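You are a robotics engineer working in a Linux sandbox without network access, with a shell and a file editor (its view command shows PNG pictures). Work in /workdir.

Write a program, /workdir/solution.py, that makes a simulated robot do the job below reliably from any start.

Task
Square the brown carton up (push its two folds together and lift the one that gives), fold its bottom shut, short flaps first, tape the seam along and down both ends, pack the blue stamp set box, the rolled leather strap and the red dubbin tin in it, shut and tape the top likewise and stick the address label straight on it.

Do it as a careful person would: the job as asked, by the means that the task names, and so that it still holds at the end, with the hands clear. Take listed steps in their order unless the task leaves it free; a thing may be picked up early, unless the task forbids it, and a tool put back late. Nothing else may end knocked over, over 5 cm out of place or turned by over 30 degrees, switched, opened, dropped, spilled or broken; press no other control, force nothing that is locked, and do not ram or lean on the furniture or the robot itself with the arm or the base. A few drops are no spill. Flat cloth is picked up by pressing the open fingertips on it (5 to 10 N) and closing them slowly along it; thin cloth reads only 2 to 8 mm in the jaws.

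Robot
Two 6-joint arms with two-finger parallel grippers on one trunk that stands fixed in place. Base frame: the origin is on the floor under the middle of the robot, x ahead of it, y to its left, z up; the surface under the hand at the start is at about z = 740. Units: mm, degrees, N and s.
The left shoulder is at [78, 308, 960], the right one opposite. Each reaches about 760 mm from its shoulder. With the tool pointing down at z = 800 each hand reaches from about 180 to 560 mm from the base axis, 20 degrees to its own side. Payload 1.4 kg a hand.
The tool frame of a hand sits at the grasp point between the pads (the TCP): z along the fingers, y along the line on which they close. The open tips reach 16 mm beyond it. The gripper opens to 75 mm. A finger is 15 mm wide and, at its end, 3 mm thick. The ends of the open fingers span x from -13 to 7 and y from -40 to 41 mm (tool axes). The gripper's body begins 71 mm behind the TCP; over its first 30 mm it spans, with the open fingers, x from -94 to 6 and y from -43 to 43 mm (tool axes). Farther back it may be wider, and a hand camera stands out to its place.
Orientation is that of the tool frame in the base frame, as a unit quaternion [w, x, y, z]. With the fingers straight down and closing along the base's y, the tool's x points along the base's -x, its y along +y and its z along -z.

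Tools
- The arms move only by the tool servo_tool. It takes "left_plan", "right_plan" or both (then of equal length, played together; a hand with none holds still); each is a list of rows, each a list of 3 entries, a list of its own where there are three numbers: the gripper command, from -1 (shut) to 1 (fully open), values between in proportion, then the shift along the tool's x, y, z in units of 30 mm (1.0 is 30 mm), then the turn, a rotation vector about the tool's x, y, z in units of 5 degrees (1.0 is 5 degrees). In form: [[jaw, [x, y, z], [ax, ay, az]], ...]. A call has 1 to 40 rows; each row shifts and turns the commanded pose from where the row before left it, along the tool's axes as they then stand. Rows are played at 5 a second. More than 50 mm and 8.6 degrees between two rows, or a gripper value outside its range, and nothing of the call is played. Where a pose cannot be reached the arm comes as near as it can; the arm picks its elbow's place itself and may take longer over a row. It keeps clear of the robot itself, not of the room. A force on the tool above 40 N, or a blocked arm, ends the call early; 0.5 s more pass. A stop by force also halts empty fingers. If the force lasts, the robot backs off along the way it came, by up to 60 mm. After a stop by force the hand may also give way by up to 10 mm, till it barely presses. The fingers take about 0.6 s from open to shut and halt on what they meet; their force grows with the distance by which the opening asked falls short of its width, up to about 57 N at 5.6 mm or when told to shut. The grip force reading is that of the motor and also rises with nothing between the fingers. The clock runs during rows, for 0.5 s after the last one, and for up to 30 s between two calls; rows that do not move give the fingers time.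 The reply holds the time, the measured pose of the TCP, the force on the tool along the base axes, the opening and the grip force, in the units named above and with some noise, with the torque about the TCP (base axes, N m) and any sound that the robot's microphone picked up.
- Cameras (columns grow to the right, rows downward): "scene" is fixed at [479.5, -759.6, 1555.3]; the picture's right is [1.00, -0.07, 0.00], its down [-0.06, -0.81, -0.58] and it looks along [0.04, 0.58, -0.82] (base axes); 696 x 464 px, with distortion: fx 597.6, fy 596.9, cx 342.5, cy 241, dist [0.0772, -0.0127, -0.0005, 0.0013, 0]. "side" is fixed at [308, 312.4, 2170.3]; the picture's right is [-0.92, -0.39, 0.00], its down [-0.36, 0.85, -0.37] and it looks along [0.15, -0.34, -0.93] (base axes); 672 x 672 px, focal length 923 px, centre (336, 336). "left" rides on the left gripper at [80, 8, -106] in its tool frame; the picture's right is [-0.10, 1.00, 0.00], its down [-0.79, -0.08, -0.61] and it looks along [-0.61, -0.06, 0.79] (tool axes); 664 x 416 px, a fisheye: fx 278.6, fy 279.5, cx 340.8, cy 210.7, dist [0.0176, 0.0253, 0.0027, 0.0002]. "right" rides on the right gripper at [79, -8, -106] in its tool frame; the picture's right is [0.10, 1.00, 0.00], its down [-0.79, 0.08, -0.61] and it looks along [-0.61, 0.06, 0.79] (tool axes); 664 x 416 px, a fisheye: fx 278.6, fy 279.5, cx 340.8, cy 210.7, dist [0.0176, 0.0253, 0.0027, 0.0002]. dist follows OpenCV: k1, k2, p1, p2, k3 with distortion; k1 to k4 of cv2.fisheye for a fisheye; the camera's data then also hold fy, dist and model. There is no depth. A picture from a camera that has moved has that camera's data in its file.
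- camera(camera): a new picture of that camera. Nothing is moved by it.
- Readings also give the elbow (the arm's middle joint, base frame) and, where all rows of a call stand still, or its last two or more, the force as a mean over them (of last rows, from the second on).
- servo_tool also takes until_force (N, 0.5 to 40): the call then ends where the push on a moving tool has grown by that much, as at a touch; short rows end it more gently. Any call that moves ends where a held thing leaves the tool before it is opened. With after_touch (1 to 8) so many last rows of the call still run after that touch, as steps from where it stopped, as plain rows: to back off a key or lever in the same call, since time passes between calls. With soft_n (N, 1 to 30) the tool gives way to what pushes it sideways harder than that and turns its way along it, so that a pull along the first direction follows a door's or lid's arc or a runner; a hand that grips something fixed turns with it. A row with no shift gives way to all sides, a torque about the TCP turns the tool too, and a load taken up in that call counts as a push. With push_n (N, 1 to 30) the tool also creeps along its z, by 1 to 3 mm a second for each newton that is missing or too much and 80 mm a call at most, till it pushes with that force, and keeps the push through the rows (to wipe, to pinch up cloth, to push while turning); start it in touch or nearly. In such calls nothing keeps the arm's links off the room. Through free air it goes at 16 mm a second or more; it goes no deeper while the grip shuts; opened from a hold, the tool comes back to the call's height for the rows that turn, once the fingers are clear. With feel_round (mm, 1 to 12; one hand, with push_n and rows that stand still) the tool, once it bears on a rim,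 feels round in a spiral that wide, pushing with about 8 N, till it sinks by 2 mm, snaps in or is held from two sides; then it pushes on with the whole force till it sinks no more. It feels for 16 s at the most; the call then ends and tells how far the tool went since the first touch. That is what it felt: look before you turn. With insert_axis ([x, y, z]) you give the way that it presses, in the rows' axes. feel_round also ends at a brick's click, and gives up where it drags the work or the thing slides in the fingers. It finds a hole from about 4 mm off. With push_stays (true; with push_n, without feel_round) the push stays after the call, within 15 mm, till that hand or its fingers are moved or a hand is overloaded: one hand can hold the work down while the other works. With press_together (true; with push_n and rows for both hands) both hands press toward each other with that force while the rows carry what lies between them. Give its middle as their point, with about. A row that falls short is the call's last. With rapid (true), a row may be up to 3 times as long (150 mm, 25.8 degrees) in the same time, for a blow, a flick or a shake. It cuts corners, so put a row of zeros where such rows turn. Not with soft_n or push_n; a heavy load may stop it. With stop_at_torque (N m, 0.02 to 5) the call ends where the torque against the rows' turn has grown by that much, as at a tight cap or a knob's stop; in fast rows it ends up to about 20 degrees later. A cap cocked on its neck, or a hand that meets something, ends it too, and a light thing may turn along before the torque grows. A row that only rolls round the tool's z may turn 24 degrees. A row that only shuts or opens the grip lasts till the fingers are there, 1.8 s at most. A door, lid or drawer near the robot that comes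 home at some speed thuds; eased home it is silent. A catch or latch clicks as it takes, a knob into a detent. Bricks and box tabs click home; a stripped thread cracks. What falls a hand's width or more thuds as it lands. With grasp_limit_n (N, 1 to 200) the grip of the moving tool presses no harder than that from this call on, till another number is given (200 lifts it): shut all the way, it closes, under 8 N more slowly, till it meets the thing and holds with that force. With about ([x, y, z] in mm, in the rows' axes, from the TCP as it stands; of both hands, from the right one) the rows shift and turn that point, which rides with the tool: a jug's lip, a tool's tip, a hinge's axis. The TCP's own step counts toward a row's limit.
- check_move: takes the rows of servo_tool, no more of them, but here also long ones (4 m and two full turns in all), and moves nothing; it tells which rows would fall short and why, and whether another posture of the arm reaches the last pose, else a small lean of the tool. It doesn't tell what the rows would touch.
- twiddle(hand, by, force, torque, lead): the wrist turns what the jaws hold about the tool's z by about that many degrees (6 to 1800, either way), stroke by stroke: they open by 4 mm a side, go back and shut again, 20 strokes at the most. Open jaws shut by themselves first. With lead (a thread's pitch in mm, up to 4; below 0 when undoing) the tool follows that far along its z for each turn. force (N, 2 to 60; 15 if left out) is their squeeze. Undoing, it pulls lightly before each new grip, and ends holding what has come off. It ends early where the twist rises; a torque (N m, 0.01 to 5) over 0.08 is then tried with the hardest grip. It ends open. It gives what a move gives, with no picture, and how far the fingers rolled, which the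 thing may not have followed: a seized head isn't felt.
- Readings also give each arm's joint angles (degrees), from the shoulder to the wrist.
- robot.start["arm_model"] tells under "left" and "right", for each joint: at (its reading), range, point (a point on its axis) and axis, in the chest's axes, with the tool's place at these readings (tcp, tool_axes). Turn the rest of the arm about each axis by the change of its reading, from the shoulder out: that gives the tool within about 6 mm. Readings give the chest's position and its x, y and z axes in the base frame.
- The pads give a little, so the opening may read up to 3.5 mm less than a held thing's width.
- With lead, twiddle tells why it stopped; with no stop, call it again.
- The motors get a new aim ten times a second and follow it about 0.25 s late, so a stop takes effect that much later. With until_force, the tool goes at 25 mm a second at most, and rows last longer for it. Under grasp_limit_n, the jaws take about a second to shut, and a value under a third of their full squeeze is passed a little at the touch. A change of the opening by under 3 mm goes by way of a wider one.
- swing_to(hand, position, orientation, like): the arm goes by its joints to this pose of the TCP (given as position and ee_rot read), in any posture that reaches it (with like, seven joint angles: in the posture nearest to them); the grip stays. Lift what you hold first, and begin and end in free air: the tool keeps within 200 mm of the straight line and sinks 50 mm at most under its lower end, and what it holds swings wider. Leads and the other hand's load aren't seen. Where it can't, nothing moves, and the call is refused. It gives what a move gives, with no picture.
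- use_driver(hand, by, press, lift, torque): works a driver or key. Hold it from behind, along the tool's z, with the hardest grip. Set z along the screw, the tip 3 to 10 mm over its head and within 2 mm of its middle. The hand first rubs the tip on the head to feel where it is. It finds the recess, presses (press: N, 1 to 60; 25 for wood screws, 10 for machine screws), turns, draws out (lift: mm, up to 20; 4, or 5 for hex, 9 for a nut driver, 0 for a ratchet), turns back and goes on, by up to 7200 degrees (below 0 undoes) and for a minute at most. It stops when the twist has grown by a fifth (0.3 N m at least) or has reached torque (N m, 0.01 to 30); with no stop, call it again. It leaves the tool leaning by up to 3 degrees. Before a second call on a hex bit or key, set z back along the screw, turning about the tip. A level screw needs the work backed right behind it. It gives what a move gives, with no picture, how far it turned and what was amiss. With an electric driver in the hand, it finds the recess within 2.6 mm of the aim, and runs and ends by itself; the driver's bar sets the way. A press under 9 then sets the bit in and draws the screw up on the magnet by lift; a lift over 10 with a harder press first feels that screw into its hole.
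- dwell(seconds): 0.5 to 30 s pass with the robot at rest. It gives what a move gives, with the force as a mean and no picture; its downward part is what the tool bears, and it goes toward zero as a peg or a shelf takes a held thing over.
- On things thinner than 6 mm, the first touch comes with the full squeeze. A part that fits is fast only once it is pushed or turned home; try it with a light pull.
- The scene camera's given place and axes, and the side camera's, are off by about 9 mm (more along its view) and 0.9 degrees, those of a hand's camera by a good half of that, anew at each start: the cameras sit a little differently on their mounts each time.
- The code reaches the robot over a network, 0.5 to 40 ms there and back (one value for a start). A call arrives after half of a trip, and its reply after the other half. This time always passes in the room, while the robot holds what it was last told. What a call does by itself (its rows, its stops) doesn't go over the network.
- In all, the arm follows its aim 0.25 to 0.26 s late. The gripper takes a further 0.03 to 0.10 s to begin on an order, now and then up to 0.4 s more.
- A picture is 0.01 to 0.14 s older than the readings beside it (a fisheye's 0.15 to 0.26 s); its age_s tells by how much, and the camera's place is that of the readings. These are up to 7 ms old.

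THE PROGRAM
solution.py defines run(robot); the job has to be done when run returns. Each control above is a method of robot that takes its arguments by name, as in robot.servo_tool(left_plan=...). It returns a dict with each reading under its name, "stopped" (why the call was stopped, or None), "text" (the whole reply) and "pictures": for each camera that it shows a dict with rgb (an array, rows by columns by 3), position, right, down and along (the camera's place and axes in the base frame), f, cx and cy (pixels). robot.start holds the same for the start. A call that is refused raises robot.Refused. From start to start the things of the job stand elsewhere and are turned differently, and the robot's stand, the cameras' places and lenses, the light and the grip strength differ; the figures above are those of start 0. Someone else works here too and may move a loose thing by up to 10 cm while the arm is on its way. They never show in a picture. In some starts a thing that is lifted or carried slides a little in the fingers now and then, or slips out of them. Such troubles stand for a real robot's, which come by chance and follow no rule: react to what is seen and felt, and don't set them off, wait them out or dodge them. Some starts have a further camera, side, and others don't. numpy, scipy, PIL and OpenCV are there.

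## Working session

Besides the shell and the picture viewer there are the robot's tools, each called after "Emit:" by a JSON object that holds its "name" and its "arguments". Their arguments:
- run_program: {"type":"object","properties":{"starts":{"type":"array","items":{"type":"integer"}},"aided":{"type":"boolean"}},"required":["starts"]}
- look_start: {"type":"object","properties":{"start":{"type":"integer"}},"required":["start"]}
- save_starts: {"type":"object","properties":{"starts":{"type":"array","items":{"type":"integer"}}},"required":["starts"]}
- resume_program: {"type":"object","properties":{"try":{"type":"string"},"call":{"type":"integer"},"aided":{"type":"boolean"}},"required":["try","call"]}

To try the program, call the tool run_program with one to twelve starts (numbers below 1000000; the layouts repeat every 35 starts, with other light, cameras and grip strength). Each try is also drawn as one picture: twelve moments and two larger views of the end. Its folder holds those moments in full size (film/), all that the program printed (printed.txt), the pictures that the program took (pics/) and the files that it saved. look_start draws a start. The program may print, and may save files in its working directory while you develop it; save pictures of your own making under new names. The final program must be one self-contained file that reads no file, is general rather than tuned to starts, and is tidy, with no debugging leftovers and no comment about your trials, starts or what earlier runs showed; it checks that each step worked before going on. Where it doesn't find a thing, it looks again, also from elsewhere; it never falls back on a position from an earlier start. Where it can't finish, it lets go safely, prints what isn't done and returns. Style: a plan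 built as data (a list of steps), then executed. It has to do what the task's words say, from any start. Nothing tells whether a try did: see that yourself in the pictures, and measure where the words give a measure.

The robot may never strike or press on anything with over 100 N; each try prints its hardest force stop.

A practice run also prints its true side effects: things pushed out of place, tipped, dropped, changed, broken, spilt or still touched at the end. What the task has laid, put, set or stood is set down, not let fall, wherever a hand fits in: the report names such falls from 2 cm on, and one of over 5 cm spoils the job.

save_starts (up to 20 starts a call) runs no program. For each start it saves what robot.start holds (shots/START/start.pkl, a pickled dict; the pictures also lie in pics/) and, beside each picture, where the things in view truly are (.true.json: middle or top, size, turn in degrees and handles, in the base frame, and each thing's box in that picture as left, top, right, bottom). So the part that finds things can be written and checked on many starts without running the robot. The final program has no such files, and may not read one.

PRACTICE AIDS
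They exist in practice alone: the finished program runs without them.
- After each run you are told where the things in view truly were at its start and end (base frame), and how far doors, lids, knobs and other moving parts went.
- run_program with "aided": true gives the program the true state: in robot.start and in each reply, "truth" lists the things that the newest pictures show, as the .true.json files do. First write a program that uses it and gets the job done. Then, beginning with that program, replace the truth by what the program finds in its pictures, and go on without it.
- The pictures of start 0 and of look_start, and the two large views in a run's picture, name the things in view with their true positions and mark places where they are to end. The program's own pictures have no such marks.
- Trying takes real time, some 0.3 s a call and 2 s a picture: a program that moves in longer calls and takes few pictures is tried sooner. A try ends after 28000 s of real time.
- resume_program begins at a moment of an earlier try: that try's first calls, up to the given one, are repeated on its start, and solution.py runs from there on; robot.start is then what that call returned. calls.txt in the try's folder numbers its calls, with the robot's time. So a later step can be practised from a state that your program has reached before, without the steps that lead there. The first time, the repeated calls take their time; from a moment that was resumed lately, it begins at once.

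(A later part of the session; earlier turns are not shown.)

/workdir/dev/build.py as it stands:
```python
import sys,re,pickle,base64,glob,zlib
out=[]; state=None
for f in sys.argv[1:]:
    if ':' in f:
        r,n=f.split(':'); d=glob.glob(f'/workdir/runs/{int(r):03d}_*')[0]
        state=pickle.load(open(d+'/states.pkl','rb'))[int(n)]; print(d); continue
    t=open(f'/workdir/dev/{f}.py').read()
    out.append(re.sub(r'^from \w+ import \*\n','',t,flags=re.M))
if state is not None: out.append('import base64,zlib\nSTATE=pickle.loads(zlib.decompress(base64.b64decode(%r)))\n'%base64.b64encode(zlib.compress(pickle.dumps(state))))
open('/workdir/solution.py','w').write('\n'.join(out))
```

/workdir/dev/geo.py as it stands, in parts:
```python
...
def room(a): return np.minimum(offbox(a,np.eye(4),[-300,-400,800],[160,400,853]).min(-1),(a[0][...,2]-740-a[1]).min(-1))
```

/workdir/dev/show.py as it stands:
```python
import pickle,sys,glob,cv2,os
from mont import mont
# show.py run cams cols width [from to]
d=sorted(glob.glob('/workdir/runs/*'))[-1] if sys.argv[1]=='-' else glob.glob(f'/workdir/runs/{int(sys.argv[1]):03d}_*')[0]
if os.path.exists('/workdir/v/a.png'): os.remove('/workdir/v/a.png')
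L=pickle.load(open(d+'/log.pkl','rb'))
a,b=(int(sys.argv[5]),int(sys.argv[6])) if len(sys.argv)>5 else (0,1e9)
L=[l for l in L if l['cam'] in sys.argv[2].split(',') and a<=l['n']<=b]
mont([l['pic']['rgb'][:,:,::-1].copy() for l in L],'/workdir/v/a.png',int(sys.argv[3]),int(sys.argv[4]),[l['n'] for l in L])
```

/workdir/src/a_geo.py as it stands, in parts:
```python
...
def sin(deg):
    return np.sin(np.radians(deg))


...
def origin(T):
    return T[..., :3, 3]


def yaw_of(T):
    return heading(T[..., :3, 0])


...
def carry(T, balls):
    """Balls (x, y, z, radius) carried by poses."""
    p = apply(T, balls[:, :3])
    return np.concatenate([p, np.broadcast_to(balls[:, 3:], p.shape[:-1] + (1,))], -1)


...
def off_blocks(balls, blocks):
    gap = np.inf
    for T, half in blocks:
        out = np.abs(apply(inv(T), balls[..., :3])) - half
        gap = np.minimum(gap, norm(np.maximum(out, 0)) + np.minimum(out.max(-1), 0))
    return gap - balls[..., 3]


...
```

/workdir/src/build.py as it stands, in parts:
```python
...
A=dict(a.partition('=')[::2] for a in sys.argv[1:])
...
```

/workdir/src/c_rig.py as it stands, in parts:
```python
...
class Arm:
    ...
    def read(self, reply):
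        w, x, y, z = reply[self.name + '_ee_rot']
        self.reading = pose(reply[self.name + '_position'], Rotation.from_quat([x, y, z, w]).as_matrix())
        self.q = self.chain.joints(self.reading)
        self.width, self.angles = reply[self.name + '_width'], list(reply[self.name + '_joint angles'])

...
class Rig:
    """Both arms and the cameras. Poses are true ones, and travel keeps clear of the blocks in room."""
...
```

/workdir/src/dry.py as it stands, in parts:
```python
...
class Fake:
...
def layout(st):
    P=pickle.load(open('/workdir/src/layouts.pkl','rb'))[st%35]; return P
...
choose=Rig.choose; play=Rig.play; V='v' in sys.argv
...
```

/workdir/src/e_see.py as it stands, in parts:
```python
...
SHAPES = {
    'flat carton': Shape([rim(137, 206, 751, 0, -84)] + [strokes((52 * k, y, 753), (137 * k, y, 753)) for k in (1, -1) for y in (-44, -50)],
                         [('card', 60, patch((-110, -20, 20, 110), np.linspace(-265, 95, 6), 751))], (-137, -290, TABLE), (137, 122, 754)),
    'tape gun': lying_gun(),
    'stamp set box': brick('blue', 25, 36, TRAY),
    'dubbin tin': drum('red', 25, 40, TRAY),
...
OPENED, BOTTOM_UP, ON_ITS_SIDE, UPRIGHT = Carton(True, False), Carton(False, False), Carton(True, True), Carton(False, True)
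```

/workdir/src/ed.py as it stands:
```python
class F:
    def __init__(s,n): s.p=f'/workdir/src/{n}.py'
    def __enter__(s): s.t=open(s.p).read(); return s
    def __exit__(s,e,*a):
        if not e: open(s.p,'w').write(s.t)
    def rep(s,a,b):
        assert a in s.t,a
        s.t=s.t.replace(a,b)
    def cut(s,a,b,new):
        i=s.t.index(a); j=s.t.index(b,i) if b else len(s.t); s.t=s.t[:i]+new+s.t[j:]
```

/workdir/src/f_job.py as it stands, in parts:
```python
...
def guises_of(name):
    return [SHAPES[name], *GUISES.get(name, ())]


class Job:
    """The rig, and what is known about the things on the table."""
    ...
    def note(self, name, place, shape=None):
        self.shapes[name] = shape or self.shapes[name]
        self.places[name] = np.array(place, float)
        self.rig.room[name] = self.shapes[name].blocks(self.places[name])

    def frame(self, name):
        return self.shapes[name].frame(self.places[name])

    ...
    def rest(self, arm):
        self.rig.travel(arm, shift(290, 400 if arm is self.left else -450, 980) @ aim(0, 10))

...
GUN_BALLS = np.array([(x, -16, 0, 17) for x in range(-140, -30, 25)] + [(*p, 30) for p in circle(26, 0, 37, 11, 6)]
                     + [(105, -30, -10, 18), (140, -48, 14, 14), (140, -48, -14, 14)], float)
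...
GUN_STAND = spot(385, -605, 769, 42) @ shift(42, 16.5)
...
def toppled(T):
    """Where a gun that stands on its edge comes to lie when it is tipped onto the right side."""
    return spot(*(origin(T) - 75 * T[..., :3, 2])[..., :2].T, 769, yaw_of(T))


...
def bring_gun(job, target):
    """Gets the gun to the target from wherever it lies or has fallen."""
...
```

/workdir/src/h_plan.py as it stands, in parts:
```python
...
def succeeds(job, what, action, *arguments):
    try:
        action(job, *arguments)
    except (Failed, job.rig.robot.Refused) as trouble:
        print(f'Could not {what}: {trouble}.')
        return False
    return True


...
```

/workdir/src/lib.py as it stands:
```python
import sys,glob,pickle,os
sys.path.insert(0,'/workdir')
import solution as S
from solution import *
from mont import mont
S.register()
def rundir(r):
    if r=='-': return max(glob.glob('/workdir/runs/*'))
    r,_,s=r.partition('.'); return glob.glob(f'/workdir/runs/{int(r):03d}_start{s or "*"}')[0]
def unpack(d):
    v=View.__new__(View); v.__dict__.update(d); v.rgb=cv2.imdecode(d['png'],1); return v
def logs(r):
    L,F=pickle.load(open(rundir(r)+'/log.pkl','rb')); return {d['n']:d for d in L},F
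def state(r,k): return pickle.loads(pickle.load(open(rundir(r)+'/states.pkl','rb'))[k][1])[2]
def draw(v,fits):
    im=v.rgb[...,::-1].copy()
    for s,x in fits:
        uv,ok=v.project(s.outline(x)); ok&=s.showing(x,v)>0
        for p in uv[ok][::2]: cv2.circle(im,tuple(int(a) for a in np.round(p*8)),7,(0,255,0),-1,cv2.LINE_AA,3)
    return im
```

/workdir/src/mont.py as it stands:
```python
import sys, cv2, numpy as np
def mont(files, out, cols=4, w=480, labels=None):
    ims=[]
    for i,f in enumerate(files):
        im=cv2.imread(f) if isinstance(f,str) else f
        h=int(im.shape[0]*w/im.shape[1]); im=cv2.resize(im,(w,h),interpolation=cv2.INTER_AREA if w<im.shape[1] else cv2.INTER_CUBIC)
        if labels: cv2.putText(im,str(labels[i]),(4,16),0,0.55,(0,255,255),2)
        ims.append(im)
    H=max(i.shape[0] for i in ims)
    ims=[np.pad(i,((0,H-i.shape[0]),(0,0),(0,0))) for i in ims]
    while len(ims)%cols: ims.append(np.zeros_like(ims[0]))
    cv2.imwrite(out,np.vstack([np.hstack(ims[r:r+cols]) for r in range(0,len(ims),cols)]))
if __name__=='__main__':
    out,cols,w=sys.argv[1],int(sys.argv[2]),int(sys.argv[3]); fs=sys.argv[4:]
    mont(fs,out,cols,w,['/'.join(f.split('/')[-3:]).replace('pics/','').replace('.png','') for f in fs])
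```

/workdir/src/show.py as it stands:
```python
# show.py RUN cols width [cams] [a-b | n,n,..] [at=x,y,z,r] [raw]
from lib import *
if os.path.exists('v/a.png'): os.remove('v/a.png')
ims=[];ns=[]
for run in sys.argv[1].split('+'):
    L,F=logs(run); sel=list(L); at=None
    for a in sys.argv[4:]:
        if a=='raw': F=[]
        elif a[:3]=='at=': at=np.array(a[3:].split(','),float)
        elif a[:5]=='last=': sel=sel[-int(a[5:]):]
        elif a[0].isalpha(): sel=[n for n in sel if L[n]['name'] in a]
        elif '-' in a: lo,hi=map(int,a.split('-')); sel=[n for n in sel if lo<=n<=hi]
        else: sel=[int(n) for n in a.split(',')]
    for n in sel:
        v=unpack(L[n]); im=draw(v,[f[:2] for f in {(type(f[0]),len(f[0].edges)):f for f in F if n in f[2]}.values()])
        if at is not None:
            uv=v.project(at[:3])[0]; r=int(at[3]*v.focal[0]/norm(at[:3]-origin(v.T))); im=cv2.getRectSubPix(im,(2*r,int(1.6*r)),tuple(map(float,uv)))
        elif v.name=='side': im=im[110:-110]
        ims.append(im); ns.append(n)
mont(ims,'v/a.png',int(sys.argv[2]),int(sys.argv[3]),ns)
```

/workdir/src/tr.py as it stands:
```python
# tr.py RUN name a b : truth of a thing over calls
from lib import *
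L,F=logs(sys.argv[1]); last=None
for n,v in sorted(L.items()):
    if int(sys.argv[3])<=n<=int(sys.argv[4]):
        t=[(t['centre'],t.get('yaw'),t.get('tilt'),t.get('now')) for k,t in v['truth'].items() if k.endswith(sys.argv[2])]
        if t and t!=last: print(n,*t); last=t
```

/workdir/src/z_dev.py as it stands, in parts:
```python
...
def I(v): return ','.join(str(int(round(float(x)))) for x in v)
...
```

```bash
cd /workdir; sed -n 72,89p runs/101_start1/out.txt | cut -c1-170; grep -c . runs/101_start13/out.txt; tail -1 runs/101_start13/out.txt | cut -c1-100; python3 src/tr.py 101.1 "gun" 200 260 | cut -c1-200| head; sed -n 335,540p src/f_job.py
```

```text
    187 press l e-6,2,-7,1,2,0 F-1,4,6 w75/0 
    188 press l e0,-1,0,0,1,1 F-1,1,14 w75/0 
    189 fold_shut r e0,-1,-3,-1,0,-1 F0,0,0 w0/37 l e1,-1,0,0,0,1 F0,1,15 w75/0 
DONE 4 fold the bottom shut call 190 t=263
    191 tape_seam l e2,1,-1,0,0,1 F0,0,20 w75/0 
  see 196 carton 473,-250,32,0,91,90,94,89 ev 56  | 391,-295,876 y-58 t90 ftf=3 lw=87
  see 201 tape gun 405,-568,42 ev 86,98 
    203 take_gun r e-1,3,-3,0,1,0 F-1,-1,1 w60/0 
    205 take_gun r e2,-2,-1,-1,0,0 F0,0,2 w60/0 
    208 take_gun r e-1,1,-3,0,0,0 F0,-1,-1 w22/52 
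    209 take_gun r eR-2,2,-1 F1,-1,-6 w22/52 
  held 212 [-1.1 -1.3  0.4  0.  -1.4  0. ]
    213 press r eR4,-2,2 F3,-2,-1 w23/1 
    214 STOP stopped in row 1 (right hand): the held thing left the tool; the commanded pose is now the measured one
    214 settle r eR0,0,0 F0,0,0 w0/40 
Could not tape the bottom: the move was stopped: stopped in row 1 (right hand): the held thing left the tool; the commanded pose is now the measured one.
    216 withdraw r e1,-1,1,0,-1,0 F-3,2,-2 w0/40 
    220 withdraw l e-6,4,-13,3,2,0 F-3,4,-1 w75/0 
0
200 ([398.0, -569.0, 769.0], 42.0, 0, None)
212 ([595.0, -461.0, 997.0], 121.0, 90, None)
225 ([662.0, -649.0, 785.0], 103.0, 90, None)
243 ([581.0, -703.0, 781.0], 103.0, 90, None)
def handle_grasps():
    """Grasps on the handle from all sides, the best first."""
    along, pitch, roll, slant, side = every((0, 20, 55, -22), np.arange(-60, 61, 12), (0, 180), (0, 12, -12), (0, 90, 180, 270))
    grasps = shift(-64 - along, -16.5) @ turn(X, side + slant) @ aim(0, pitch, roll)
    return grasps[np.argsort(np.maximum(0.3 * along, -along) + 0.6 * np.abs(pitch - 1) + roll / 10 + 3 * np.abs(slant))]


def ways_to_gun(T, grasps):
    """The ways in to grasps on the gun as it lies at T, and what the hand must keep clear of."""
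    head = [block(T[..., None, :, :], *GUN_BOUNDS[k:k + 2]) for k in (2, 4, 6)]
    return (T @ grasps)[..., None, :, :] @ shift(z=np.array([-75, -38, 0])), dict(opening=50, ignore=['tape gun'], also=head)


def take_gun(job, grasps):
    rig, arm = job.rig, job.right

    def come():
        paths, context = ways_to_gun(job.frame('tape gun'), grasps)
        path = paths[rig.choose(arm, paths, np.arange(len(grasps)) * 30, **context)]
        rig.travel(arm, path[0], 60)
        return path
    path = job.approach('tape gun', [arm], come)
    rig.move({arm: path[1]}, step=20, settle=1)
    rig.move({arm: path[2]}, step=15, settle=2)
    require(norm(arm.astray) < 9, 'the hand does not get round the handle')
    rig.jaws({arm: 0})
    if not 15 < arm.width < 40:
        rig.jaws({arm: 60})
        raise Failed('the tape gun is not in the hand')
    hold_gun(job, inv(job.frame('tape gun')) @ path[-1])
    job.homes.setdefault('tape gun', job.frame('tape gun'))
    rig.move({arm: shift(z=45) @ arm.goal}, step=10)


def hold_gun(job, grasp):
    job.hold(job.right, 'tape gun', grasp, GUN_BALLS)
    job.right.weight = -4.2 * Z, apply(inv(grasp), (15, 0, 0))


def seat_of_gun(view, tool):
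    """The taping grasp as it now is, from the outline of the red disc in the tape roll."""
    view.arms = NOTHING
    red = cv2.morphologyEx((study(view).colours['red'] > 0).astype(np.uint8), cv2.MORPH_OPEN, np.ones((7, 7)))
    outlines = cv2.findContours(red, cv2.RETR_EXTERNAL, cv2.CHAIN_APPROX_NONE)[0]
    require(outlines, 'the tape gun is not in the hand')
    disc, slid = cv2.convexHull(max(outlines, key=cv2.contourArea)), np.zeros(4)

    def grasp(x):
        return TAPING_GRASPS[0] @ shift(*x[:3]) @ turn(Y, x[3])

    def pixels(x):
        return view.project(apply(tool @ inv(grasp(x)), circle(37, 23.5, 37, 11, 60)))[0]

    def misfit(x):
        return np.r_[[cv2.pointPolygonTest(disc, tuple(uv), True) for uv in pixels(x)[shown]], x / (5, 1.5, 1, 8)]
    for _ in range(3):
        shown = pixels(slid)[:, 1] > 12
        slid = least_squares(lambda x: misfit(x - 100), slid + 100, loss='soft_l1', diff_step=1e-3).x - 100
    require(shown.sum() > 10 and np.median(np.abs(misfit(slid))) < 2 and norm(slid) < 30, 'the tape gun sits askew')
    return grasp(slid)


def check_gun(job):
    arm = job.right
    hold_gun(job, seat_of_gun(job.rig.look(arm, fixed=False)[0], arm.here))


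def lay_gun(job, T):
    rig, arm = job.rig, job.right
    down = T @ job.grasp[arm]
    rig.travel(arm, shift(z=45) @ down, step=30, settle=1)
    rig.move({arm: shift(z=1) @ down}, step=8)
    require(arm.width > 15, 'the tape gun has slipped out')
    job.shapes['tape gun'] = max(job.guises['tape gun'], key=lambda shape: shape.tilt[2, :3] @ T[2, :3])
    job.let_go(arm)
    rig.jaws({arm: 50})
    rig.move({arm: down @ shift(z=-70)}, step=20)


def toppled(T):
    """Where a gun that stands on its edge comes to lie when it is tipped onto the right side."""
    return spot(*(origin(T) - 75 * T[..., :3, 2])[..., :2].T, 769, yaw_of(T))


def has_room(job, T):
    """Whether the gun would be well on the table there, and clear of the carton."""
    clear = off_blocks(carry(T, GUN_BALLS), job.rig.room['carton']).min(-1) > 25
    return clear & (np.abs(origin(T)[..., :2] - (495, -540)) < (105, 110)).all(-1)


def gun_rests(job):
    """Free places for the gun on its way: lying, and standing on its edge."""
    places = vec(*every((440, 470, 500, 530), (-600, -560, -520), np.arange(0, 360, 20)))
    lying, standing = SHAPES['tape gun'].frame(places), GUISES['tape gun'][0].frame(places)
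    standing = standing[has_room(job, standing) & has_room(job, toppled(standing))]
    return lying[has_room(job, lying)], standing, shift(z=7) @ standing @ turn(X, -8)


def topple_gun(job):
    """Tips a standing gun onto its side. The fingertip rises as it pushes, or the gun would only slide."""
    rig, arm, T = job.rig, job.right, job.frame('tape gun')
    tips = pose(apply(T, (37, 11, 0)) + np.outer([22, 22, 58, 115], Z) + np.outer([60, 30, -35, -25], T[:3, 2]))
    paths = tips @ (aim(*every(np.arange(-120, 121, 30), (10, 25, 40, 55), (0, 90, -90))) @ BY_TIP)[:, None]
    path = paths[rig.choose(arm, paths, 80 * paths[:, 0, :3, 2] @ (T[:3, 2] + Z), opening=0, ignore=['tape gun'])]
    rig.travel(arm, path[0], 0, settle=1)
    job.note('tape gun', job.places['tape gun'] - 50 * T[:3, 2] * [1, 1, 0])
    rig.move({arm: path[1:]}, step=6)
    job.watch(arm, origin(toppled(T)), 330)


def drag_gun(job):
    """Pulls the gun nearer by its roller or, if that is down on the table, by its roll."""
    rig, arm, T = job.rig, job.right, job.frame('tape gun')
    around, lean, roll, veer = every(np.arange(0, 360, 10), (0, 15, -15), (0, 180), (0, 25, 50))
    hub, radius = (ROLLER, 0) if T[2, 1] < 0 else ((37, 11, 0), 46)
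    if abs(T[2, 2]) < 0.5:
        grasps = T @ pose(hub) @ turn(Z, around) @ shift(radius) @ aim(180, 90 + lean, roll + 90)
    else:
        grasps = pose(apply(T, ROLLER) + 12 * Z) @ aim(around, 35 + lean, roll)
    way = heading(origin(GUN_STAND) - origin(T)) + veer
    stops = pose(vec(100 * cos(way), 100 * sin(way), 3)[:, None] * [[0], [0], [1], [1]])
    paths = stops @ grasps[:, None] @ shift(z=np.array([-50, 0, 0, -50]))
    own = rig.gaps(arm, arm.joints(paths[:, :2]), 75, touching=6).min((1, 2))
    path = paths[rig.choose(arm, paths, np.abs(lean) / 2 + veer / 5 - 5 * np.minimum(own + 8, 0), opening=75, ignore=['tape gun'])]
    rig.travel(arm, path[0], 75, settle=2)
    rig.move({arm: path[1]}, settle=1)
    rig.jaws({arm: 0}, force=20)
    rig.move({arm: path[2]}, step=8)
    rig.jaws({arm: 75})
    rig.move({arm: path[3]})
    job.note('tape gun', job.places['tape gun'] + change(path[1], path[2])[:3] * [1, 1, 0])


def move_gun(job, target):
    """Lays the gun down at the target or, if one grasp will not do, on the way there."""
    rig, arm = job.rig, job.right
    paths, context = ways_to_gun(job.frame('tape gun'), handle_grasps())
    ease = rig.rate(arm, np.concatenate([paths, shift(z=45) @ paths[:, -1:]], 1), **context)
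    grasps = handle_grasps()[ease > np.clip(ease.max() - 5, -6, 2)][:40]
    for rests in (target[None], *gun_rests(job)):
        down = (rests[:, None] @ grasps)[:, :, None]
        ease = rig.rate(arm, np.concatenate([down, shift(z=45) @ down, down @ shift(z=-70)], 2), opening=50, ignore=['tape gun'])
        if (ease > 2).any():
            merit = np.where(ease > 2, np.minimum(ease, 10) - 2 * np.arange(len(grasps)), -np.inf).max(1)
            best = np.argmax(merit - np.abs(wrap(yaw_of(rests) - yaw_of(target))) / 5)
            take_gun(job, grasps[ease[best] > 2])
            return lay_gun(job, rests[best])
    drag_gun(job)


def bring_gun(job, target):
    """Gets the gun to the target from wherever it lies or has fallen."""
    for _ in range(7):
        job.find_again('tape gun')
        T = job.frame('tape gun')
        if norm(change(T, target) * [1, 1, 1, 2, 2, 2]) < 25:
            return
        if abs(T[2, 2]) < 0.5 and has_room(job, toppled(T)):
            topple_gun(job)
        else:
            move_gun(job, target)
        job.find('tape gun', [job.right])
    raise Failed('the tape gun does not stay where it is laid')


def shove_carton(job, distance):
    """Pushes the carton along its seam by the right end wall, and turns it toward the way that it stands for work."""
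    rig, right, box = job.rig, job.right, job.frame('carton')
    swing = np.clip(WORK[2] - yaw_of(box), -distance / 5, distance / 5)
    boxes = box @ shift(y=distance * np.array([0, 0, 1, 1])) @ turn(Z, swing * np.array([0, 0, 1, 1]))
    lean, pitch = (a[:, None] for a in every((0, 15, 30, 45), (0, 12, 25)))
    paths = boxes @ shift(0, -LONG - np.array([30, 7, 7, 36]), 38 - 40 * sin(lean)) @ turn(Y, -lean) @ aim(90, pitch, 180) @ BY_TIP
    panels = [(boxes @ inv(box) @ T, halves) for T, halves in rig.room['carton']]
    path = paths[rig.choose(right, paths, lean[:, 0] / 3, opening=75, touching=14, graze=12, ignore=['carton'], also=panels, other=NOTHING)]
    job.rest(job.left)
    rig.travel(right, path[0], 75, settle=1)
    rig.move({right: path[1:3]}, {right: 2.5 * box[:3, 1]}, step=8)
    rig.move({right: path[3]}, {right: NO_FORCE})
    job.note('carton', np.r_[origin(boxes[-1])[:2], yaw_of(boxes[-1]), job.places['carton'][3:]])


def make_room(job):
    """Moves the shut carton until both hands reach all of its top and the tape gun's own place is free."""
    room, distances = job.rig.room, np.arange(0, 200, 10)
    for _ in range(4):
        job.find_carton()
        box = job.frame('carton')
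        ways = pose(np.outer(distances, box[:3, 1]))
        gaps = off_blocks(carry(inv(ways) @ job.homes['tape gun'], GUN_BALLS), room['carton']).min(-1)
        walls = carry(ways @ box, np.pad(rim(WIDE, LONG, -45).reshape(-1, 3), ((0, 0), (0, 1))))
        beyond = off_blocks(walls, room['tray'] + room['label']).min(-1)
        distance = distances[np.argmax(np.minimum(gaps, 50) + np.minimum(origin(ways @ box)[:, 1], -225) + 5 * np.minimum(beyond, 20))]
        if distance <= 20:
            return
        shove_carton(job, distance)
    raise Failed('the carton does not slide')


def return_gun(job):
    for home in job.homes.values():
        require(off_blocks(carry(home, GUN_BALLS), job.rig.room['carton']).min() > 10, 'the carton is in the way')
        bring_gun(job, home)
```

View /workdir/runs/101_start1/film.png

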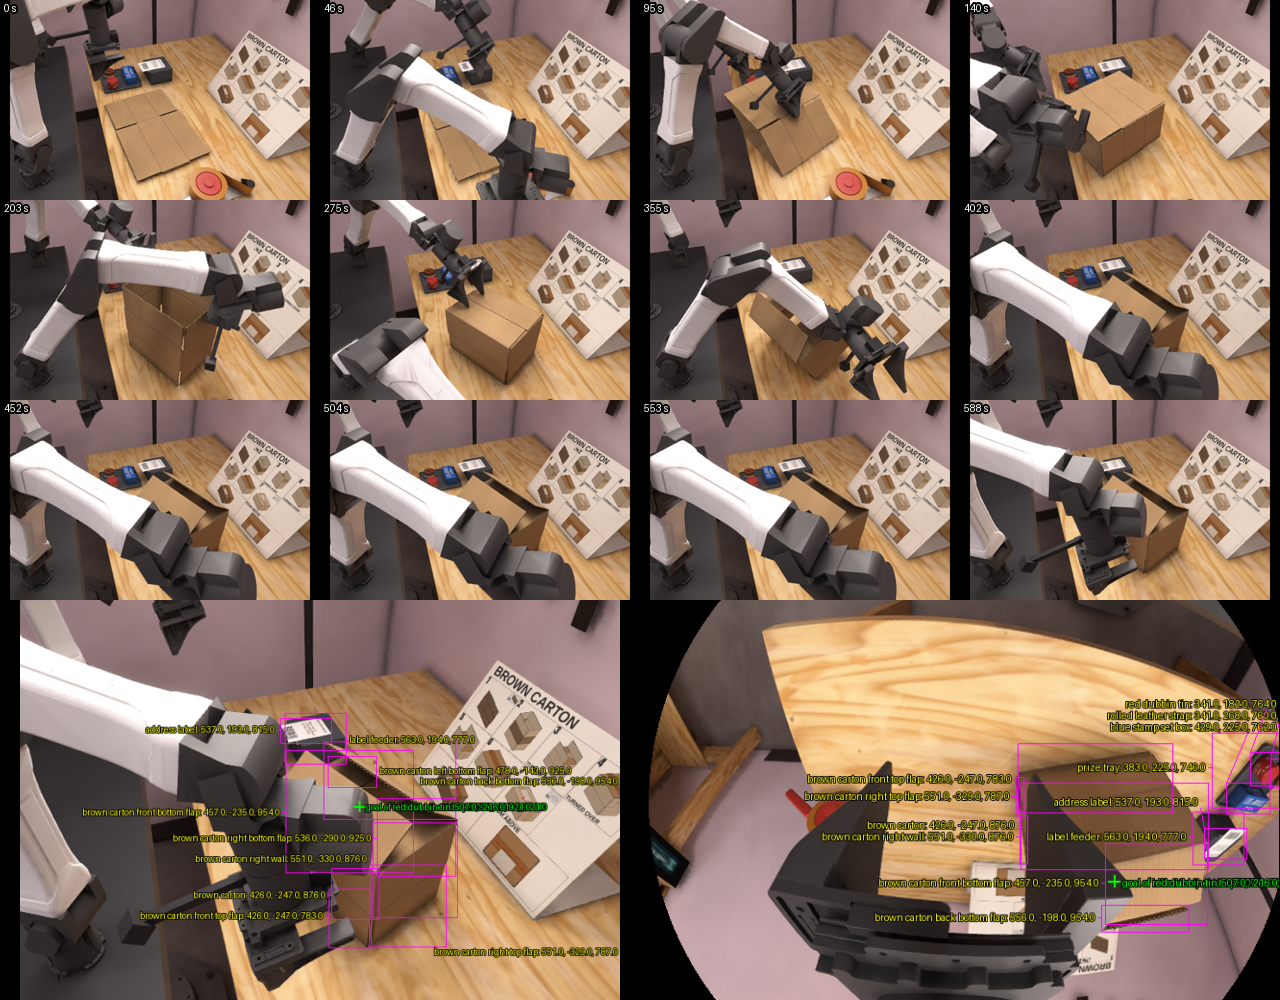

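```bash
cd /workdir; sed -n 95,100p runs/101_start1/out.txt | cut -c1-170; sed -n 108,116p runs/101_start1/out.txt | cut -c1-120; python3 src/show.py 101.1 3 440 right 224-275; grep -n "GUN_BOUNDS\b" src/e_see.py | head -3; sed -n '/^class Shape/,/^class Carton/p' src/e_see.py
```

```text
  see 232 tape gun 664,-646,103 ev 7,43 58,68 23,39 15,41 
    236 drag_gun r e1,1,4,0,0,0 F-4,1,2 w74/0 
    238 drag_gun r e1,0,-1,0,0,1 F-3,0,2 w56/20 
    239 drag_gun r e3,3,-1,1,0,1 F4,0,-1 w56/20 
    240 drag_gun r e2,1,0,0,0,1 F2,0,-1 w75/0 
    241 drag_gun r e0,0,0,0,-1,0 F3,-1,-1 w75/0 
  see 255 tape gun 669,-720,116 ev 24,-30 75,-25 58,-33 33,-27 NO
  see 255 tape gun 717,-766,91 ev 23,-28 58,-34 26,-28 NO
  see 260 tape gun 565,-715,111 ev 0,0 45,-14 30,-11 5,-43 NO
  see 260 tape gun 533,-646,115 ev 17,50 35,54 41,13 31,-4 
  see 265 tape gun 552,-665,112 ev 5,2 11,26 14,12 7,-19 NO
  see 265 tape gun 585,-703,102 ev 11,34 56,29 16,32 18,66 NO
  see 265 tape gun 585,-703,102 ev 11,34 56,29 17,38 18,66 NO
  see 270 tape gun 538,-658,117 ev 8,0 7,16 17,1 5,-23 NO
  see 270 tape gun 519,-683,130 ev 12,22 15,28 19,19 11,67 NO
169:GUN_BOUNDS = (-154, -28, -18), (-20, -5, 18), (-10, -38, -29), (85, 60, 29), (85, -62, -29), (154, 0, 29), (-52, -35, -29), (0, 24, -26)
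176:    return Shape(edges, marks, *GUN_BOUNDS, level=769)
184:    return Shape([rims[rims.mean(1)[:, 1] > 30], plate, rim(52, 10.5, -14, -101, -16.5)], marks, *GUN_BOUNDS, level=767, tilt=turn(X, 180))
class Shape:
    """A rigid thing, placed by (x, y, yaw).

    Marks are (colour, weight, points), bounds are pairs of corners, and it can be grasped every so many degrees of turn.
    """

    tilt = np.eye(4)

    def __init__(self, edges, marks, *bounds, level=0, tilt=tilt, turns=180):
        self.edges, self.marks, self.bounds = np.concatenate(edges), marks, bounds
        self.level, self.tilt, self.turns = level, tilt, turns
        self.owners = np.zeros(len(self.edges), int)

    def frame(self, x):
        return spot(x[..., 0], x[..., 1], self.level, x[..., 2]) @ self.tilt

    def parts(self, x):
        return self.frame(x)[..., None, :, :]

    def blocks(self, x):
        return [block(self.frame(x), *corners) for corners in zip(self.bounds[::2], self.bounds[1::2])]

    def showing(self, x, view):
        return np.ones(self.edges.shape[:2])

    def outline(self, x):
        T = self.parts(x)[..., self.owners, :, :]
        return self.edges @ np.swapaxes(T[..., :3, :3], -1, -2) + origin(T)[..., None, :]

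    def edge_fit(self, outline, view, scale, showing):
        """How strong an edge the view shows along each stroke."""
        uv, seen = view.project(outline)
        way = unit(uv[..., -1, :] - uv[..., 0, :])
        pixels = uv.astype(np.float32).reshape(len(uv), -1, 2)
        gx, gy = (np.einsum('nes,nesc->nec', seen * showing, cv2.remap(g, pixels, None, cv2.INTER_LINEAR).reshape(seen.shape + (3,)))
                  for g in view.edges[scale])
        return (norm(gx * way[..., 1:] - gy * way[..., :1]) / len(ALONG)) ** 1.5

    def colour_fit(self, x, view):
        T = self.frame(x)
        return sum(weight * np.multiply(*view.sample(view.colours[colour], apply(T, points))).mean(-1)
                   for colour, weight, points in self.marks)

    def fit(self, views, guess, reach, tries=400):
        """The best place within reach of the guess, found by breeding the best of many random ones."""
        random, guess, reach = np.random.default_rng(1), np.array(guess, float), np.array(reach, float)
        pool = np.r_[[guess], guess + random.uniform(-1, 1, (tries, len(guess))) * reach]
        for scale, keep, widest, rounds in ((0, 30, 1.0, 4), (0, 10, 0.5, 3), (1, 8, 0.3, 4), (1, 4, 0.1, 4)):
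            showing = [self.showing(pool[0], view) for view in views]

            def score(x):
                outline = self.outline(x)
                edges = sum(self.edge_fit(outline[:, s.any(1)], v, scale, s[s.any(1)]).sum(-1) for v, s in zip(views, showing))
                colour = sum(self.colour_fit(x, v) for v in views) if self.marks or tries > 400 else 0
                return edges + colour - (((x - guess) / (reach + 1e-9)) ** 2).sum(-1)
            scores = score(pool)
            for _ in range(rounds):
                best = np.argsort(-scores)[:keep]
                size = widest * 0.04 ** random.random((120, 1)) * (random.random((120, len(guess))) < 0.5)
                young = pool[random.choice(best, 120)] + random.normal(size=size.shape) * size * reach
                young = np.clip(young, guess - reach, guess + reach)
                pool, scores = np.r_[pool[best], young], np.r_[scores[best], score(young)]
            pool = pool[np.argsort(-scores)[:40]]
        return pool[0]

    def evidence(self, x, views):
        """The share of the visible strokes that lie on edges, and how much of the colours' full score is reached."""
        hits = count = 1e-6
        outline, colour, full = self.outline(x[None]), np.zeros(len(self.marks)), np.zeros(len(self.marks))
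        for view in views:
            showing = self.showing(x, view)
            plain = (np.multiply(*view.sample(view.open, outline[0])) * showing).mean(-1) > 0.8
            hits += (self.edge_fit(outline, view, 1, showing)[0] > 0.6)[plain].sum()
            count += plain.sum()
            for k, (name, weight, points) in enumerate(self.marks):
                points = apply(self.frame(x[None]), points)
                colour[k] += weight * np.multiply(*view.sample(view.colours[name], points)).mean()
                full[k] += max(0.6 * weight, -0.4 * weight) * np.multiply(*view.sample(view.open, points)).mean()
        own = [weight > 0 for _, weight, _ in self.marks]  # the mere lack of a colour does not prove a thing
        return hits / (count + 1), min(colour.sum() / (full.sum() + 2), 0.3 + colour[own].sum() / (full[own].sum() + 2))


def brick(colour, half_width, height, level):
    marks = [(colour, 40, patch(np.array([-1, 1]) * (half_width - 6), (-49, -35, 35, 49), height))]
    return Shape([rim(half_width, 55, height)], marks, (-half_width, -55, 0), (half_width, 55, height), level=level)


def drum(colour, radius, height, level):
    marks = [(colour, 30, circle(radius - 8, height)), (colour, -30, circle(radius + 11, height))]
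    return Shape([ring(radius, height)], marks, (-radius, -radius, 0), (radius, radius, height), level=level, turns=15)


def wheel(colour, radius, height, level):
    rims = [ring(radius, side * height / 2, radius)[..., ::-1] for side in (1, -1)]
    marks = [(colour, 30, circle(radius - 8, 0, radius)[:, ::-1]), (colour, -30, circle(radius + 22, radius))]
    return Shape(rims, marks, (-height / 2, -radius, 0), (height / 2, radius, 2 * radius), level=level)


# Corners of the tape gun's handle, roll, roller end and side plate.
GUN_BOUNDS = (-154, -28, -18), (-20, -5, 18), (-10, -38, -29), (85, 60, 29), (85, -62, -29), (154, 0, 29), (-52, -35, -29), (0, 24, -26)


def lying_gun():
    edges = [ring(37.5, 23.5, 37, 11), ring(54, 24, 37, 11), rim(65, 10.5, 14, -88, -16.5)]
    marks = [('red', 30, circle(27, 26, 37, 11)), ('red', 40, patch(np.linspace(-140, -35, 6), (-22, -11), 10)),
             ('red', -20, circle(46, 26, 37, 11))]
    return Shape(edges, marks, *GUN_BOUNDS, level=769)


def upturned_gun():
    rims = np.concatenate([ring(54, -24, 37, 11), ring(37.5, -24, 37, 11)])
    plate = strokes(*vec((-45, -45, 58, 148, 90, -45), (-33, 22, 26, -48, -44, -33), -29))
    marks = [('red', 50, patch(np.linspace(-140, -55, 6), (-22, -11), -10)), ('red', 15, patch((22, 37, 52), 36, -24)),
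             ('tan', -25, patch((-30, 0, 30, 60), (-22, 10), -29))]
    return Shape([rims[rims.mean(1)[:, 1] > 30], plate, rim(52, 10.5, -14, -101, -16.5)], marks, *GUN_BOUNDS, level=767, tilt=turn(X, 180))


def standing_gun(side, slope, level):
    tilt = turn(Y, -slope) @ turn(X, 90 * side)
    rims = np.concatenate([ring(54, 24, 37, 11), ring(54, -24, 37, 11), ring(37.5, 24, 37, 11)])
    handle = strokes(*[(x, 9 * side - 16.5, z) for x, z in ((-30, 15), (-152, 15), (-152, -15), (-30, -15))])
    marks = [('red', 50, vec(*every(np.linspace(-145, -35, 6), 10 * side - 16.5, (-8, 8)))), ('red', 15, circle(27, 26, 37, 11)),
             ('red', -20, np.r_[vec(*every((17, 37, 57), 11 + 52 * side, (-12, 12))), circle(46, 26, 37, 11)])]
    return Shape([rims[apply(tilt, rims.mean(1) - (37, 11, 0))[:, 2] > -20], handle], marks, *GUN_BOUNDS, level=level, tilt=tilt)


TRAY = TABLE + 4
SHAPES = {
    'flat carton': Shape([rim(137, 206, 751, 0, -84)] + [strokes((52 * k, y, 753), (137 * k, y, 753)) for k in (1, -1) for y in (-44, -50)],
                         [('card', 60, patch((-110, -20, 20, 110), np.linspace(-265, 95, 6), 751))], (-137, -290, TABLE), (137, 122, 754)),
    'tape gun': lying_gun(),
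    'stamp set box': brick('blue', 25, 36, TRAY),
    'dubbin tin': drum('red', 25, 40, TRAY),
    'leather strap': drum('leather', 25.5, 32, TRAY),
    'tray': Shape([rim(89, 84, 753)], [('tan', -40, patch((-75, 0, 75), (-70, 0, 70), 748)), ('dark', 20, rim(80, 75, 748)[:, 2])],
                  (-90, -85, TABLE), (90, 85, 753)),
    'label': Shape([rim(57, 38, 815)], [('white', 40, patch((-20, 15, 50), (-30, 0, 30), 815)),
                                        ('dark', 40, np.r_[patch((-15, 20, 50), (-48, 48), 815), patch(68, (-25, 25), 815)])],
                   (-38, -62, TABLE), (86, 62, 817), (-60, -40, 811), (-36, 40, 817)),
}
STUCK_LABEL = Shape([rim(57, 38, 0)], [('white', 40, patch((-50, -15, 15, 50), (-33, 33), 0))], level=TABLE + 107)
# Other ways in which a thing may come to lie.
GUISES = {'tape gun': [standing_gun(-1, 23, 790), standing_gun(1, 7, 786), upturned_gun()],
          'stamp set box': [brick('blue', 25, 36, TABLE), brick('blue', 18, 50, TABLE + 1)],
          'dubbin tin': [drum('red', 25, 40, TABLE), wheel('red', 25, 40, TABLE + 1)],
          'leather strap': [drum('leather', 25.5, 32, TABLE), wheel('leather', 25.5, 32, TABLE + 1)]}


LONG, WIDE, FLAP = 122.0, 87.0, 86.0  # half the carton's length and width between the walls' middles, a flap's depth
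FAR, LEFT, NEAR, RIGHT = range(4)
HINGES = np.array([51.0, 47, 51, 47])  # from the walls' middle to the far, left, near and right flaps' hinges
TOP = 53.0


class Carton(Shape):
```

View /workdir/v/a.png

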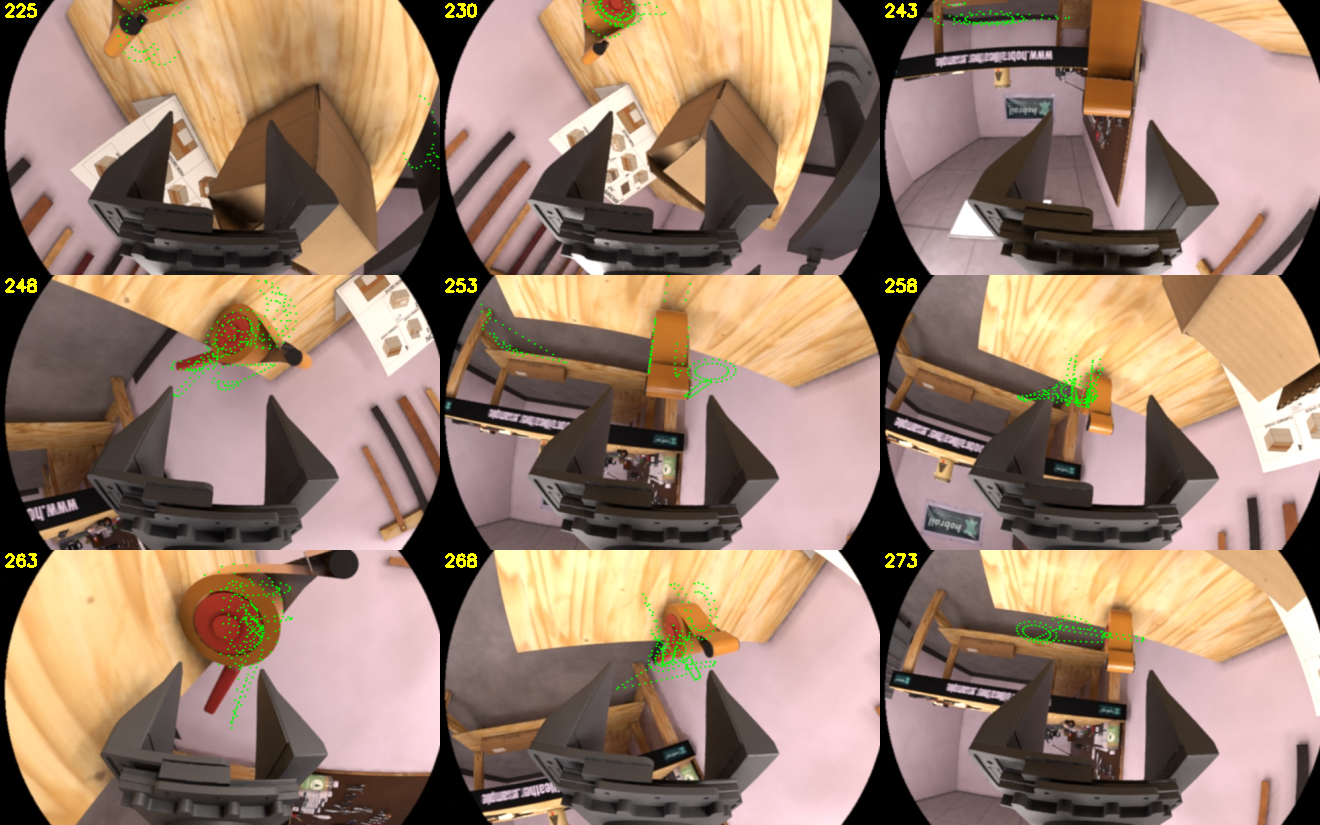

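```bash
cd /workdir; grep -n "Could\|FAIL" runs/101_start1/out.txt | cut -c1-120; python3 src/tr.py 101.1 "gun" 260 400 | cut -c1-200| head -5; cat src/t_gun.py; cat src/dry_extra.py | cut -c1-220
```

```text
87:Could not tape the bottom: the move was stopped: stopped in row 1 (right hand): the held thing left the tool; the com
124:Could not tape the bottom: the tape gun is nowhere to be seen.
139:Could not tape the bottom: the tape gun is nowhere to be seen.
154:Could not tape the bottom: the tape gun is nowhere to be seen.
169:Could not tape the bottom: the tape gun is nowhere to be seen.
172:FAIL 364 Failed('gave up') ['require:26']
263 ([581.0, -703.0, 781.0], 103.0, 90, None)
from lib import *
arm=state('43',12).right
for run,k,ns in (('44',12,(552,556,560,563,570)),('43',12,(551,565)),('37',6,(252,320))):
    L,F=logs(run)
    for n in ns:
        v=unpack(L[n]); g=seat_of_gun(v,arm.true_tool(*v.posture,arm.flaws)); print(run,n,change(np.eye(4),inv(TAPING_GRASPS[0])@g))
S.check_gun=lambda job:None
HARD=HARD+('no place',)
jaws0=Rig.jaws
def jaws2(s,o,force=200): jaws0(s,{a:50 if force==20 else w for a,w in o.items()},force)
Rig.jaws=jaws2
S.is_packed=lambda job,name:(job.watch(job.right,apply(job.frame('carton'),(0,0,-15)),320,4),True)[1]
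def bare(job):
    box=job.frame('carton')
    for arm,side in zip(job.rig.arms,(1,-1)): job.watch(arm,apply(box,(0,side*70,TOP)),300,50,side*box[:3,1])
    return np.zeros(1)
S.bare_spots=bare
class Blank:
    colours={'white':0}
    def sample(s,*a): return np.zeros(1),1
S.study=lambda v:v; Rig.look=lambda s,*a,**k:[Blank()]; Job.match=lambda s,sh,v,g,*a:(1,g)
RND=np.random.default_rng(int(time.time()))
def cal(rig,views):
    for a in rig.arms: a.flaws=USUAL_FLAWS+RND.normal(size=22)*FLAW_SPREAD*0.8; a.goal=a.here
    return [99]
S.calibrate=cal
note0=Job.note
def note2(s,name,place,shape=None):
    who=[f.name for f in traceback.extract_stack()[-3:]]; place=np.array(place,float)
    if 'carry_carton' in who: place[:3]+=RND.normal(size=3)*(4,3,1.5)
    if 'folded' in who and place[4]==20: place[:3]+=RND.uniform(.3,1.1)*np.array((22,10,8) if s.shapes[name] is UPRIGHT else (14,-5,6))
    note0(s,name,place,shape)
Job.note=note2
route=Rig.route
def route2(s,arm,goal,opening):
    try: return route(s,arm,goal,opening)
    except Failed:
        if 'v' in sys.argv:
            q=arm.joints(np.array([arm.goal,goal])); print('route',arm.name,[*s.room,'also','arm']); print(q,arm.chain.slack(q),s.gaps(arm,q,opening),origin(arm.goal),origin(goal),origin(s.other(arm).goal),sep='\n')
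        raise
Rig.route=route2
```

```bash
cd /workdir/src && cat > _e.py <<'EOF'
from ed import *
with F('f_job') as f:
    f.rep("(0, 180), (0, 25, 50))","(0, 180), (0, 25, 50, -25))")
    f.rep("""    path = paths[rig.choose(arm, paths, np.abs(lean) / 2 + veer / 5 - 5 * np.minimum(own + 8, 0), opening=75, ignore=['tape gun'])]
""","""    cost = np.abs(lean) / 2 + np.abs(veer) / 5 - 5 * np.minimum(own + 8, 0)
    inward = (sin(way) > 0) | (T[1, 3] + 100 * sin(way) > -570)  # not toward the end of the table
    path = paths[inward][rig.choose(arm, paths[inward], cost[inward], opening=75, ignore=['tape gun'])]
""")
with F('h_plan') as f:
    f.rep("except (Failed, job.rig.robot.Refused) as trouble","except (Failed, ValueError, job.rig.robot.Refused) as trouble")
EOF
python3 _e.py; cd ..; python3 src/build.py retry=1 trace=1-19; cat > src/t_fall.py <<'EOF'
import sys; A=sys.argv[1:]; sys.argv=['x']; sys.path.insert(0,'/workdir/src')
exec(open('/workdir/src/dry.py').read().split("for st in [int")[0])
Rig.choose=choose; Rig.play=play
top0,drag0,take0=S.topple_gun,S.drag_gun,S.take_gun
def top(job):
    T=job.frame('tape gun'); o.append('t'); top0(job); T=toppled(T); job.note('tape gun',np.r_[origin(T)[:2],yaw_of(T)],SHAPES['tape gun'])
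def drag(job):
    o.append('d'); drag0(job); o.append(I(job.places['tape gun'][:2]))
    if off_blocks(carry(job.frame('tape gun'),GUN_BALLS),job.rig.room['carton']).min()<-5: o.append('HIT')
def take(job,g): o.append('m'); take0(job,g)
S.topple_gun,S.drag_gun,S.take_gun=top,drag,take
R=np.random.default_rng(int(A[0])); ok=n=0
while n<int(A[1]):
    job=Job(Fake(1)); job.lay=layout(1); o=[]
    job.note('carton',np.r_[490,-230,25,0,52,88,52,88],BOTTOM_UP)
    g=R.integers(4); p=np.r_[R.uniform(500,740),R.uniform(-680,-380),R.uniform(-180,180)]
    if n==0 and A[0]=='0': g,p=1,np.array([664,-646,103.])
    job.note('tape gun',p,guises_of('tape gun')[g])
    if off_blocks(carry(job.frame('tape gun'),GUN_BALLS),job.rig.room['carton']+job.rig.room['board']).min()<0: continue
    n+=1
    try: job.rest(job.right); bring_gun(job,GUN_STAND); ok+=1; ('HIT' in o or n==1) and print('ok',g,I(p),*o)
    except Exception as e: print('FAIL',g,I(p),*o,str(e)[-22:],[f.name for f in traceback.extract_tb(e.__traceback__)][-3:-1])
print(ok,'of',n)
EOF
(timeout 280 python3 src/t_fall.py 0 30 > /tmp/f0 2>&1 & timeout 280 python3 src/t_fall.py 1 30 > /tmp/f1 2>&1; wait); cat /tmp/f0 /tmp/f1
```

```text
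FAIL 1 664,-646,103 'left_joint angles' ['send', 'take']
FAIL 2 501,-423,-168 'left_joint angles' ['send', 'take']
FAIL 3 542,-421,15 'left_joint angles' ['send', 'take']
FAIL 2 532,-464,9 'left_joint angles' ['send', 'take']
FAIL 1 586,-509,-64 'left_joint angles' ['send', 'take']
FAIL 2 581,-563,140 'left_joint angles' ['send', 'take']
FAIL 2 555,-493,-150 'left_joint angles' ['send', 'take']
FAIL 1 689,-608,136 'left_joint angles' ['send', 'take']
FAIL 3 514,-579,-126 'left_joint angles' ['send', 'take']
FAIL 3 691,-611,-161 'left_joint angles' ['send', 'take']
FAIL 2 572,-478,-108 'left_joint angles' ['send', 'take']
FAIL 3 619,-521,103 'left_joint angles' ['send', 'take']
FAIL 1 528,-461,154 'left_joint angles' ['send', 'take']
FAIL 2 504,-421,173 'left_joint angles' ['send', 'take']
FAIL 3 730,-635,170 'left_joint angles' ['send', 'take']
FAIL 3 504,-453,5 'left_joint angles' ['send', 'take']
FAIL 2 723,-660,123 'left_joint angles' ['send', 'take']
FAIL 2 583,-551,168 'left_joint angles' ['send', 'take']
FAIL 0 635,-602,-93 'left_joint angles' ['send', 'take']
FAIL 0 554,-643,-76 'left_joint angles' ['send', 'take']
FAIL 3 641,-514,111 'left_joint angles' ['send', 'take']
FAIL 0 569,-556,115 'left_joint angles' ['send', 'take']
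FAIL 3 588,-656,55 'left_joint angles' ['send', 'take']
FAIL 1 708,-662,-43 'left_joint angles' ['send', 'take']
FAIL 1 574,-599,131 'left_joint angles' ['send', 'take']
FAIL 2 623,-577,178 'left_joint angles' ['send', 'take']
FAIL 3 576,-625,137 'left_joint angles' ['send', 'take']
FAIL 0 517,-530,88 'left_joint angles' ['send', 'take']
FAIL 1 593,-661,81 'left_joint angles' ['send', 'take']
FAIL 0 521,-561,134 'left_joint angles' ['send', 'take']
0 of 30
FAIL 1 728,-637,162 'left_joint angles' ['send', 'take']
FAIL 2 575,-553,118 'left_joint angles' ['send', 'take']
FAIL 1 632,-672,91 'left_joint angles' ['send', 'take']
FAIL 1 629,-581,104 'left_joint angles' ['send', 'take']
FAIL 0 609,-640,-35 'left_joint angles' ['send', 'take']
FAIL 1 549,-601,90 'left_joint angles' ['send', 'take']
FAIL 3 510,-521,-15 'left_joint angles' ['send', 'take']
FAIL 3 515,-488,127 'left_joint angles' ['send', 'take']
FAIL 3 693,-623,-151 'left_joint angles' ['send', 'take']
FAIL 3 566,-678,52 'left_joint angles' ['send', 'take']
FAIL 0 641,-673,62 'left_joint angles' ['send', 'take']
FAIL 3 590,-585,69 'left_joint angles' ['send', 'take']
FAIL 2 595,-678,-86 'left_joint angles' ['send', 'take']
FAIL 0 601,-648,48 'left_joint angles' ['send', 'take']
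FAIL 1 630,-621,179 'left_joint angles' ['send', 'take']
FAIL 1 590,-554,59 'left_joint angles' ['send', 'take']
FAIL 2 641,-428,82 'left_joint angles' ['send', 'take']
FAIL 1 588,-545,-48 'left_joint angles' ['send', 'take']
FAIL 0 549,-595,-67 'left_joint angles' ['send', 'take']
FAIL 3 626,-635,167 'left_joint angles' ['send', 'take']
FAIL 3 596,-591,125 'left_joint angles' ['send', 'take']
FAIL 3 676,-624,-39 'left_joint angles' ['send', 'take']
FAIL 3 574,-561,159 'left_joint angles' ['send', 'take']
FAIL 2 504,-532,170 'left_joint angles' ['send', 'take']
FAIL 2 717,-675,-71 'left_joint angles' ['send', 'take']
FAIL 2 683,-672,-19 'left_joint angles' ['send', 'take']
FAIL 1 614,-642,-100 'left_joint angles' ['send', 'take']
FAIL 1 635,-564,105 'left_joint angles' ['send', 'take']
FAIL 0 728,-634,4 'left_joint angles' ['send', 'take']
FAIL 0 511,-628,-111 'left_joint angles' ['send', 'take']
0 of 30
```

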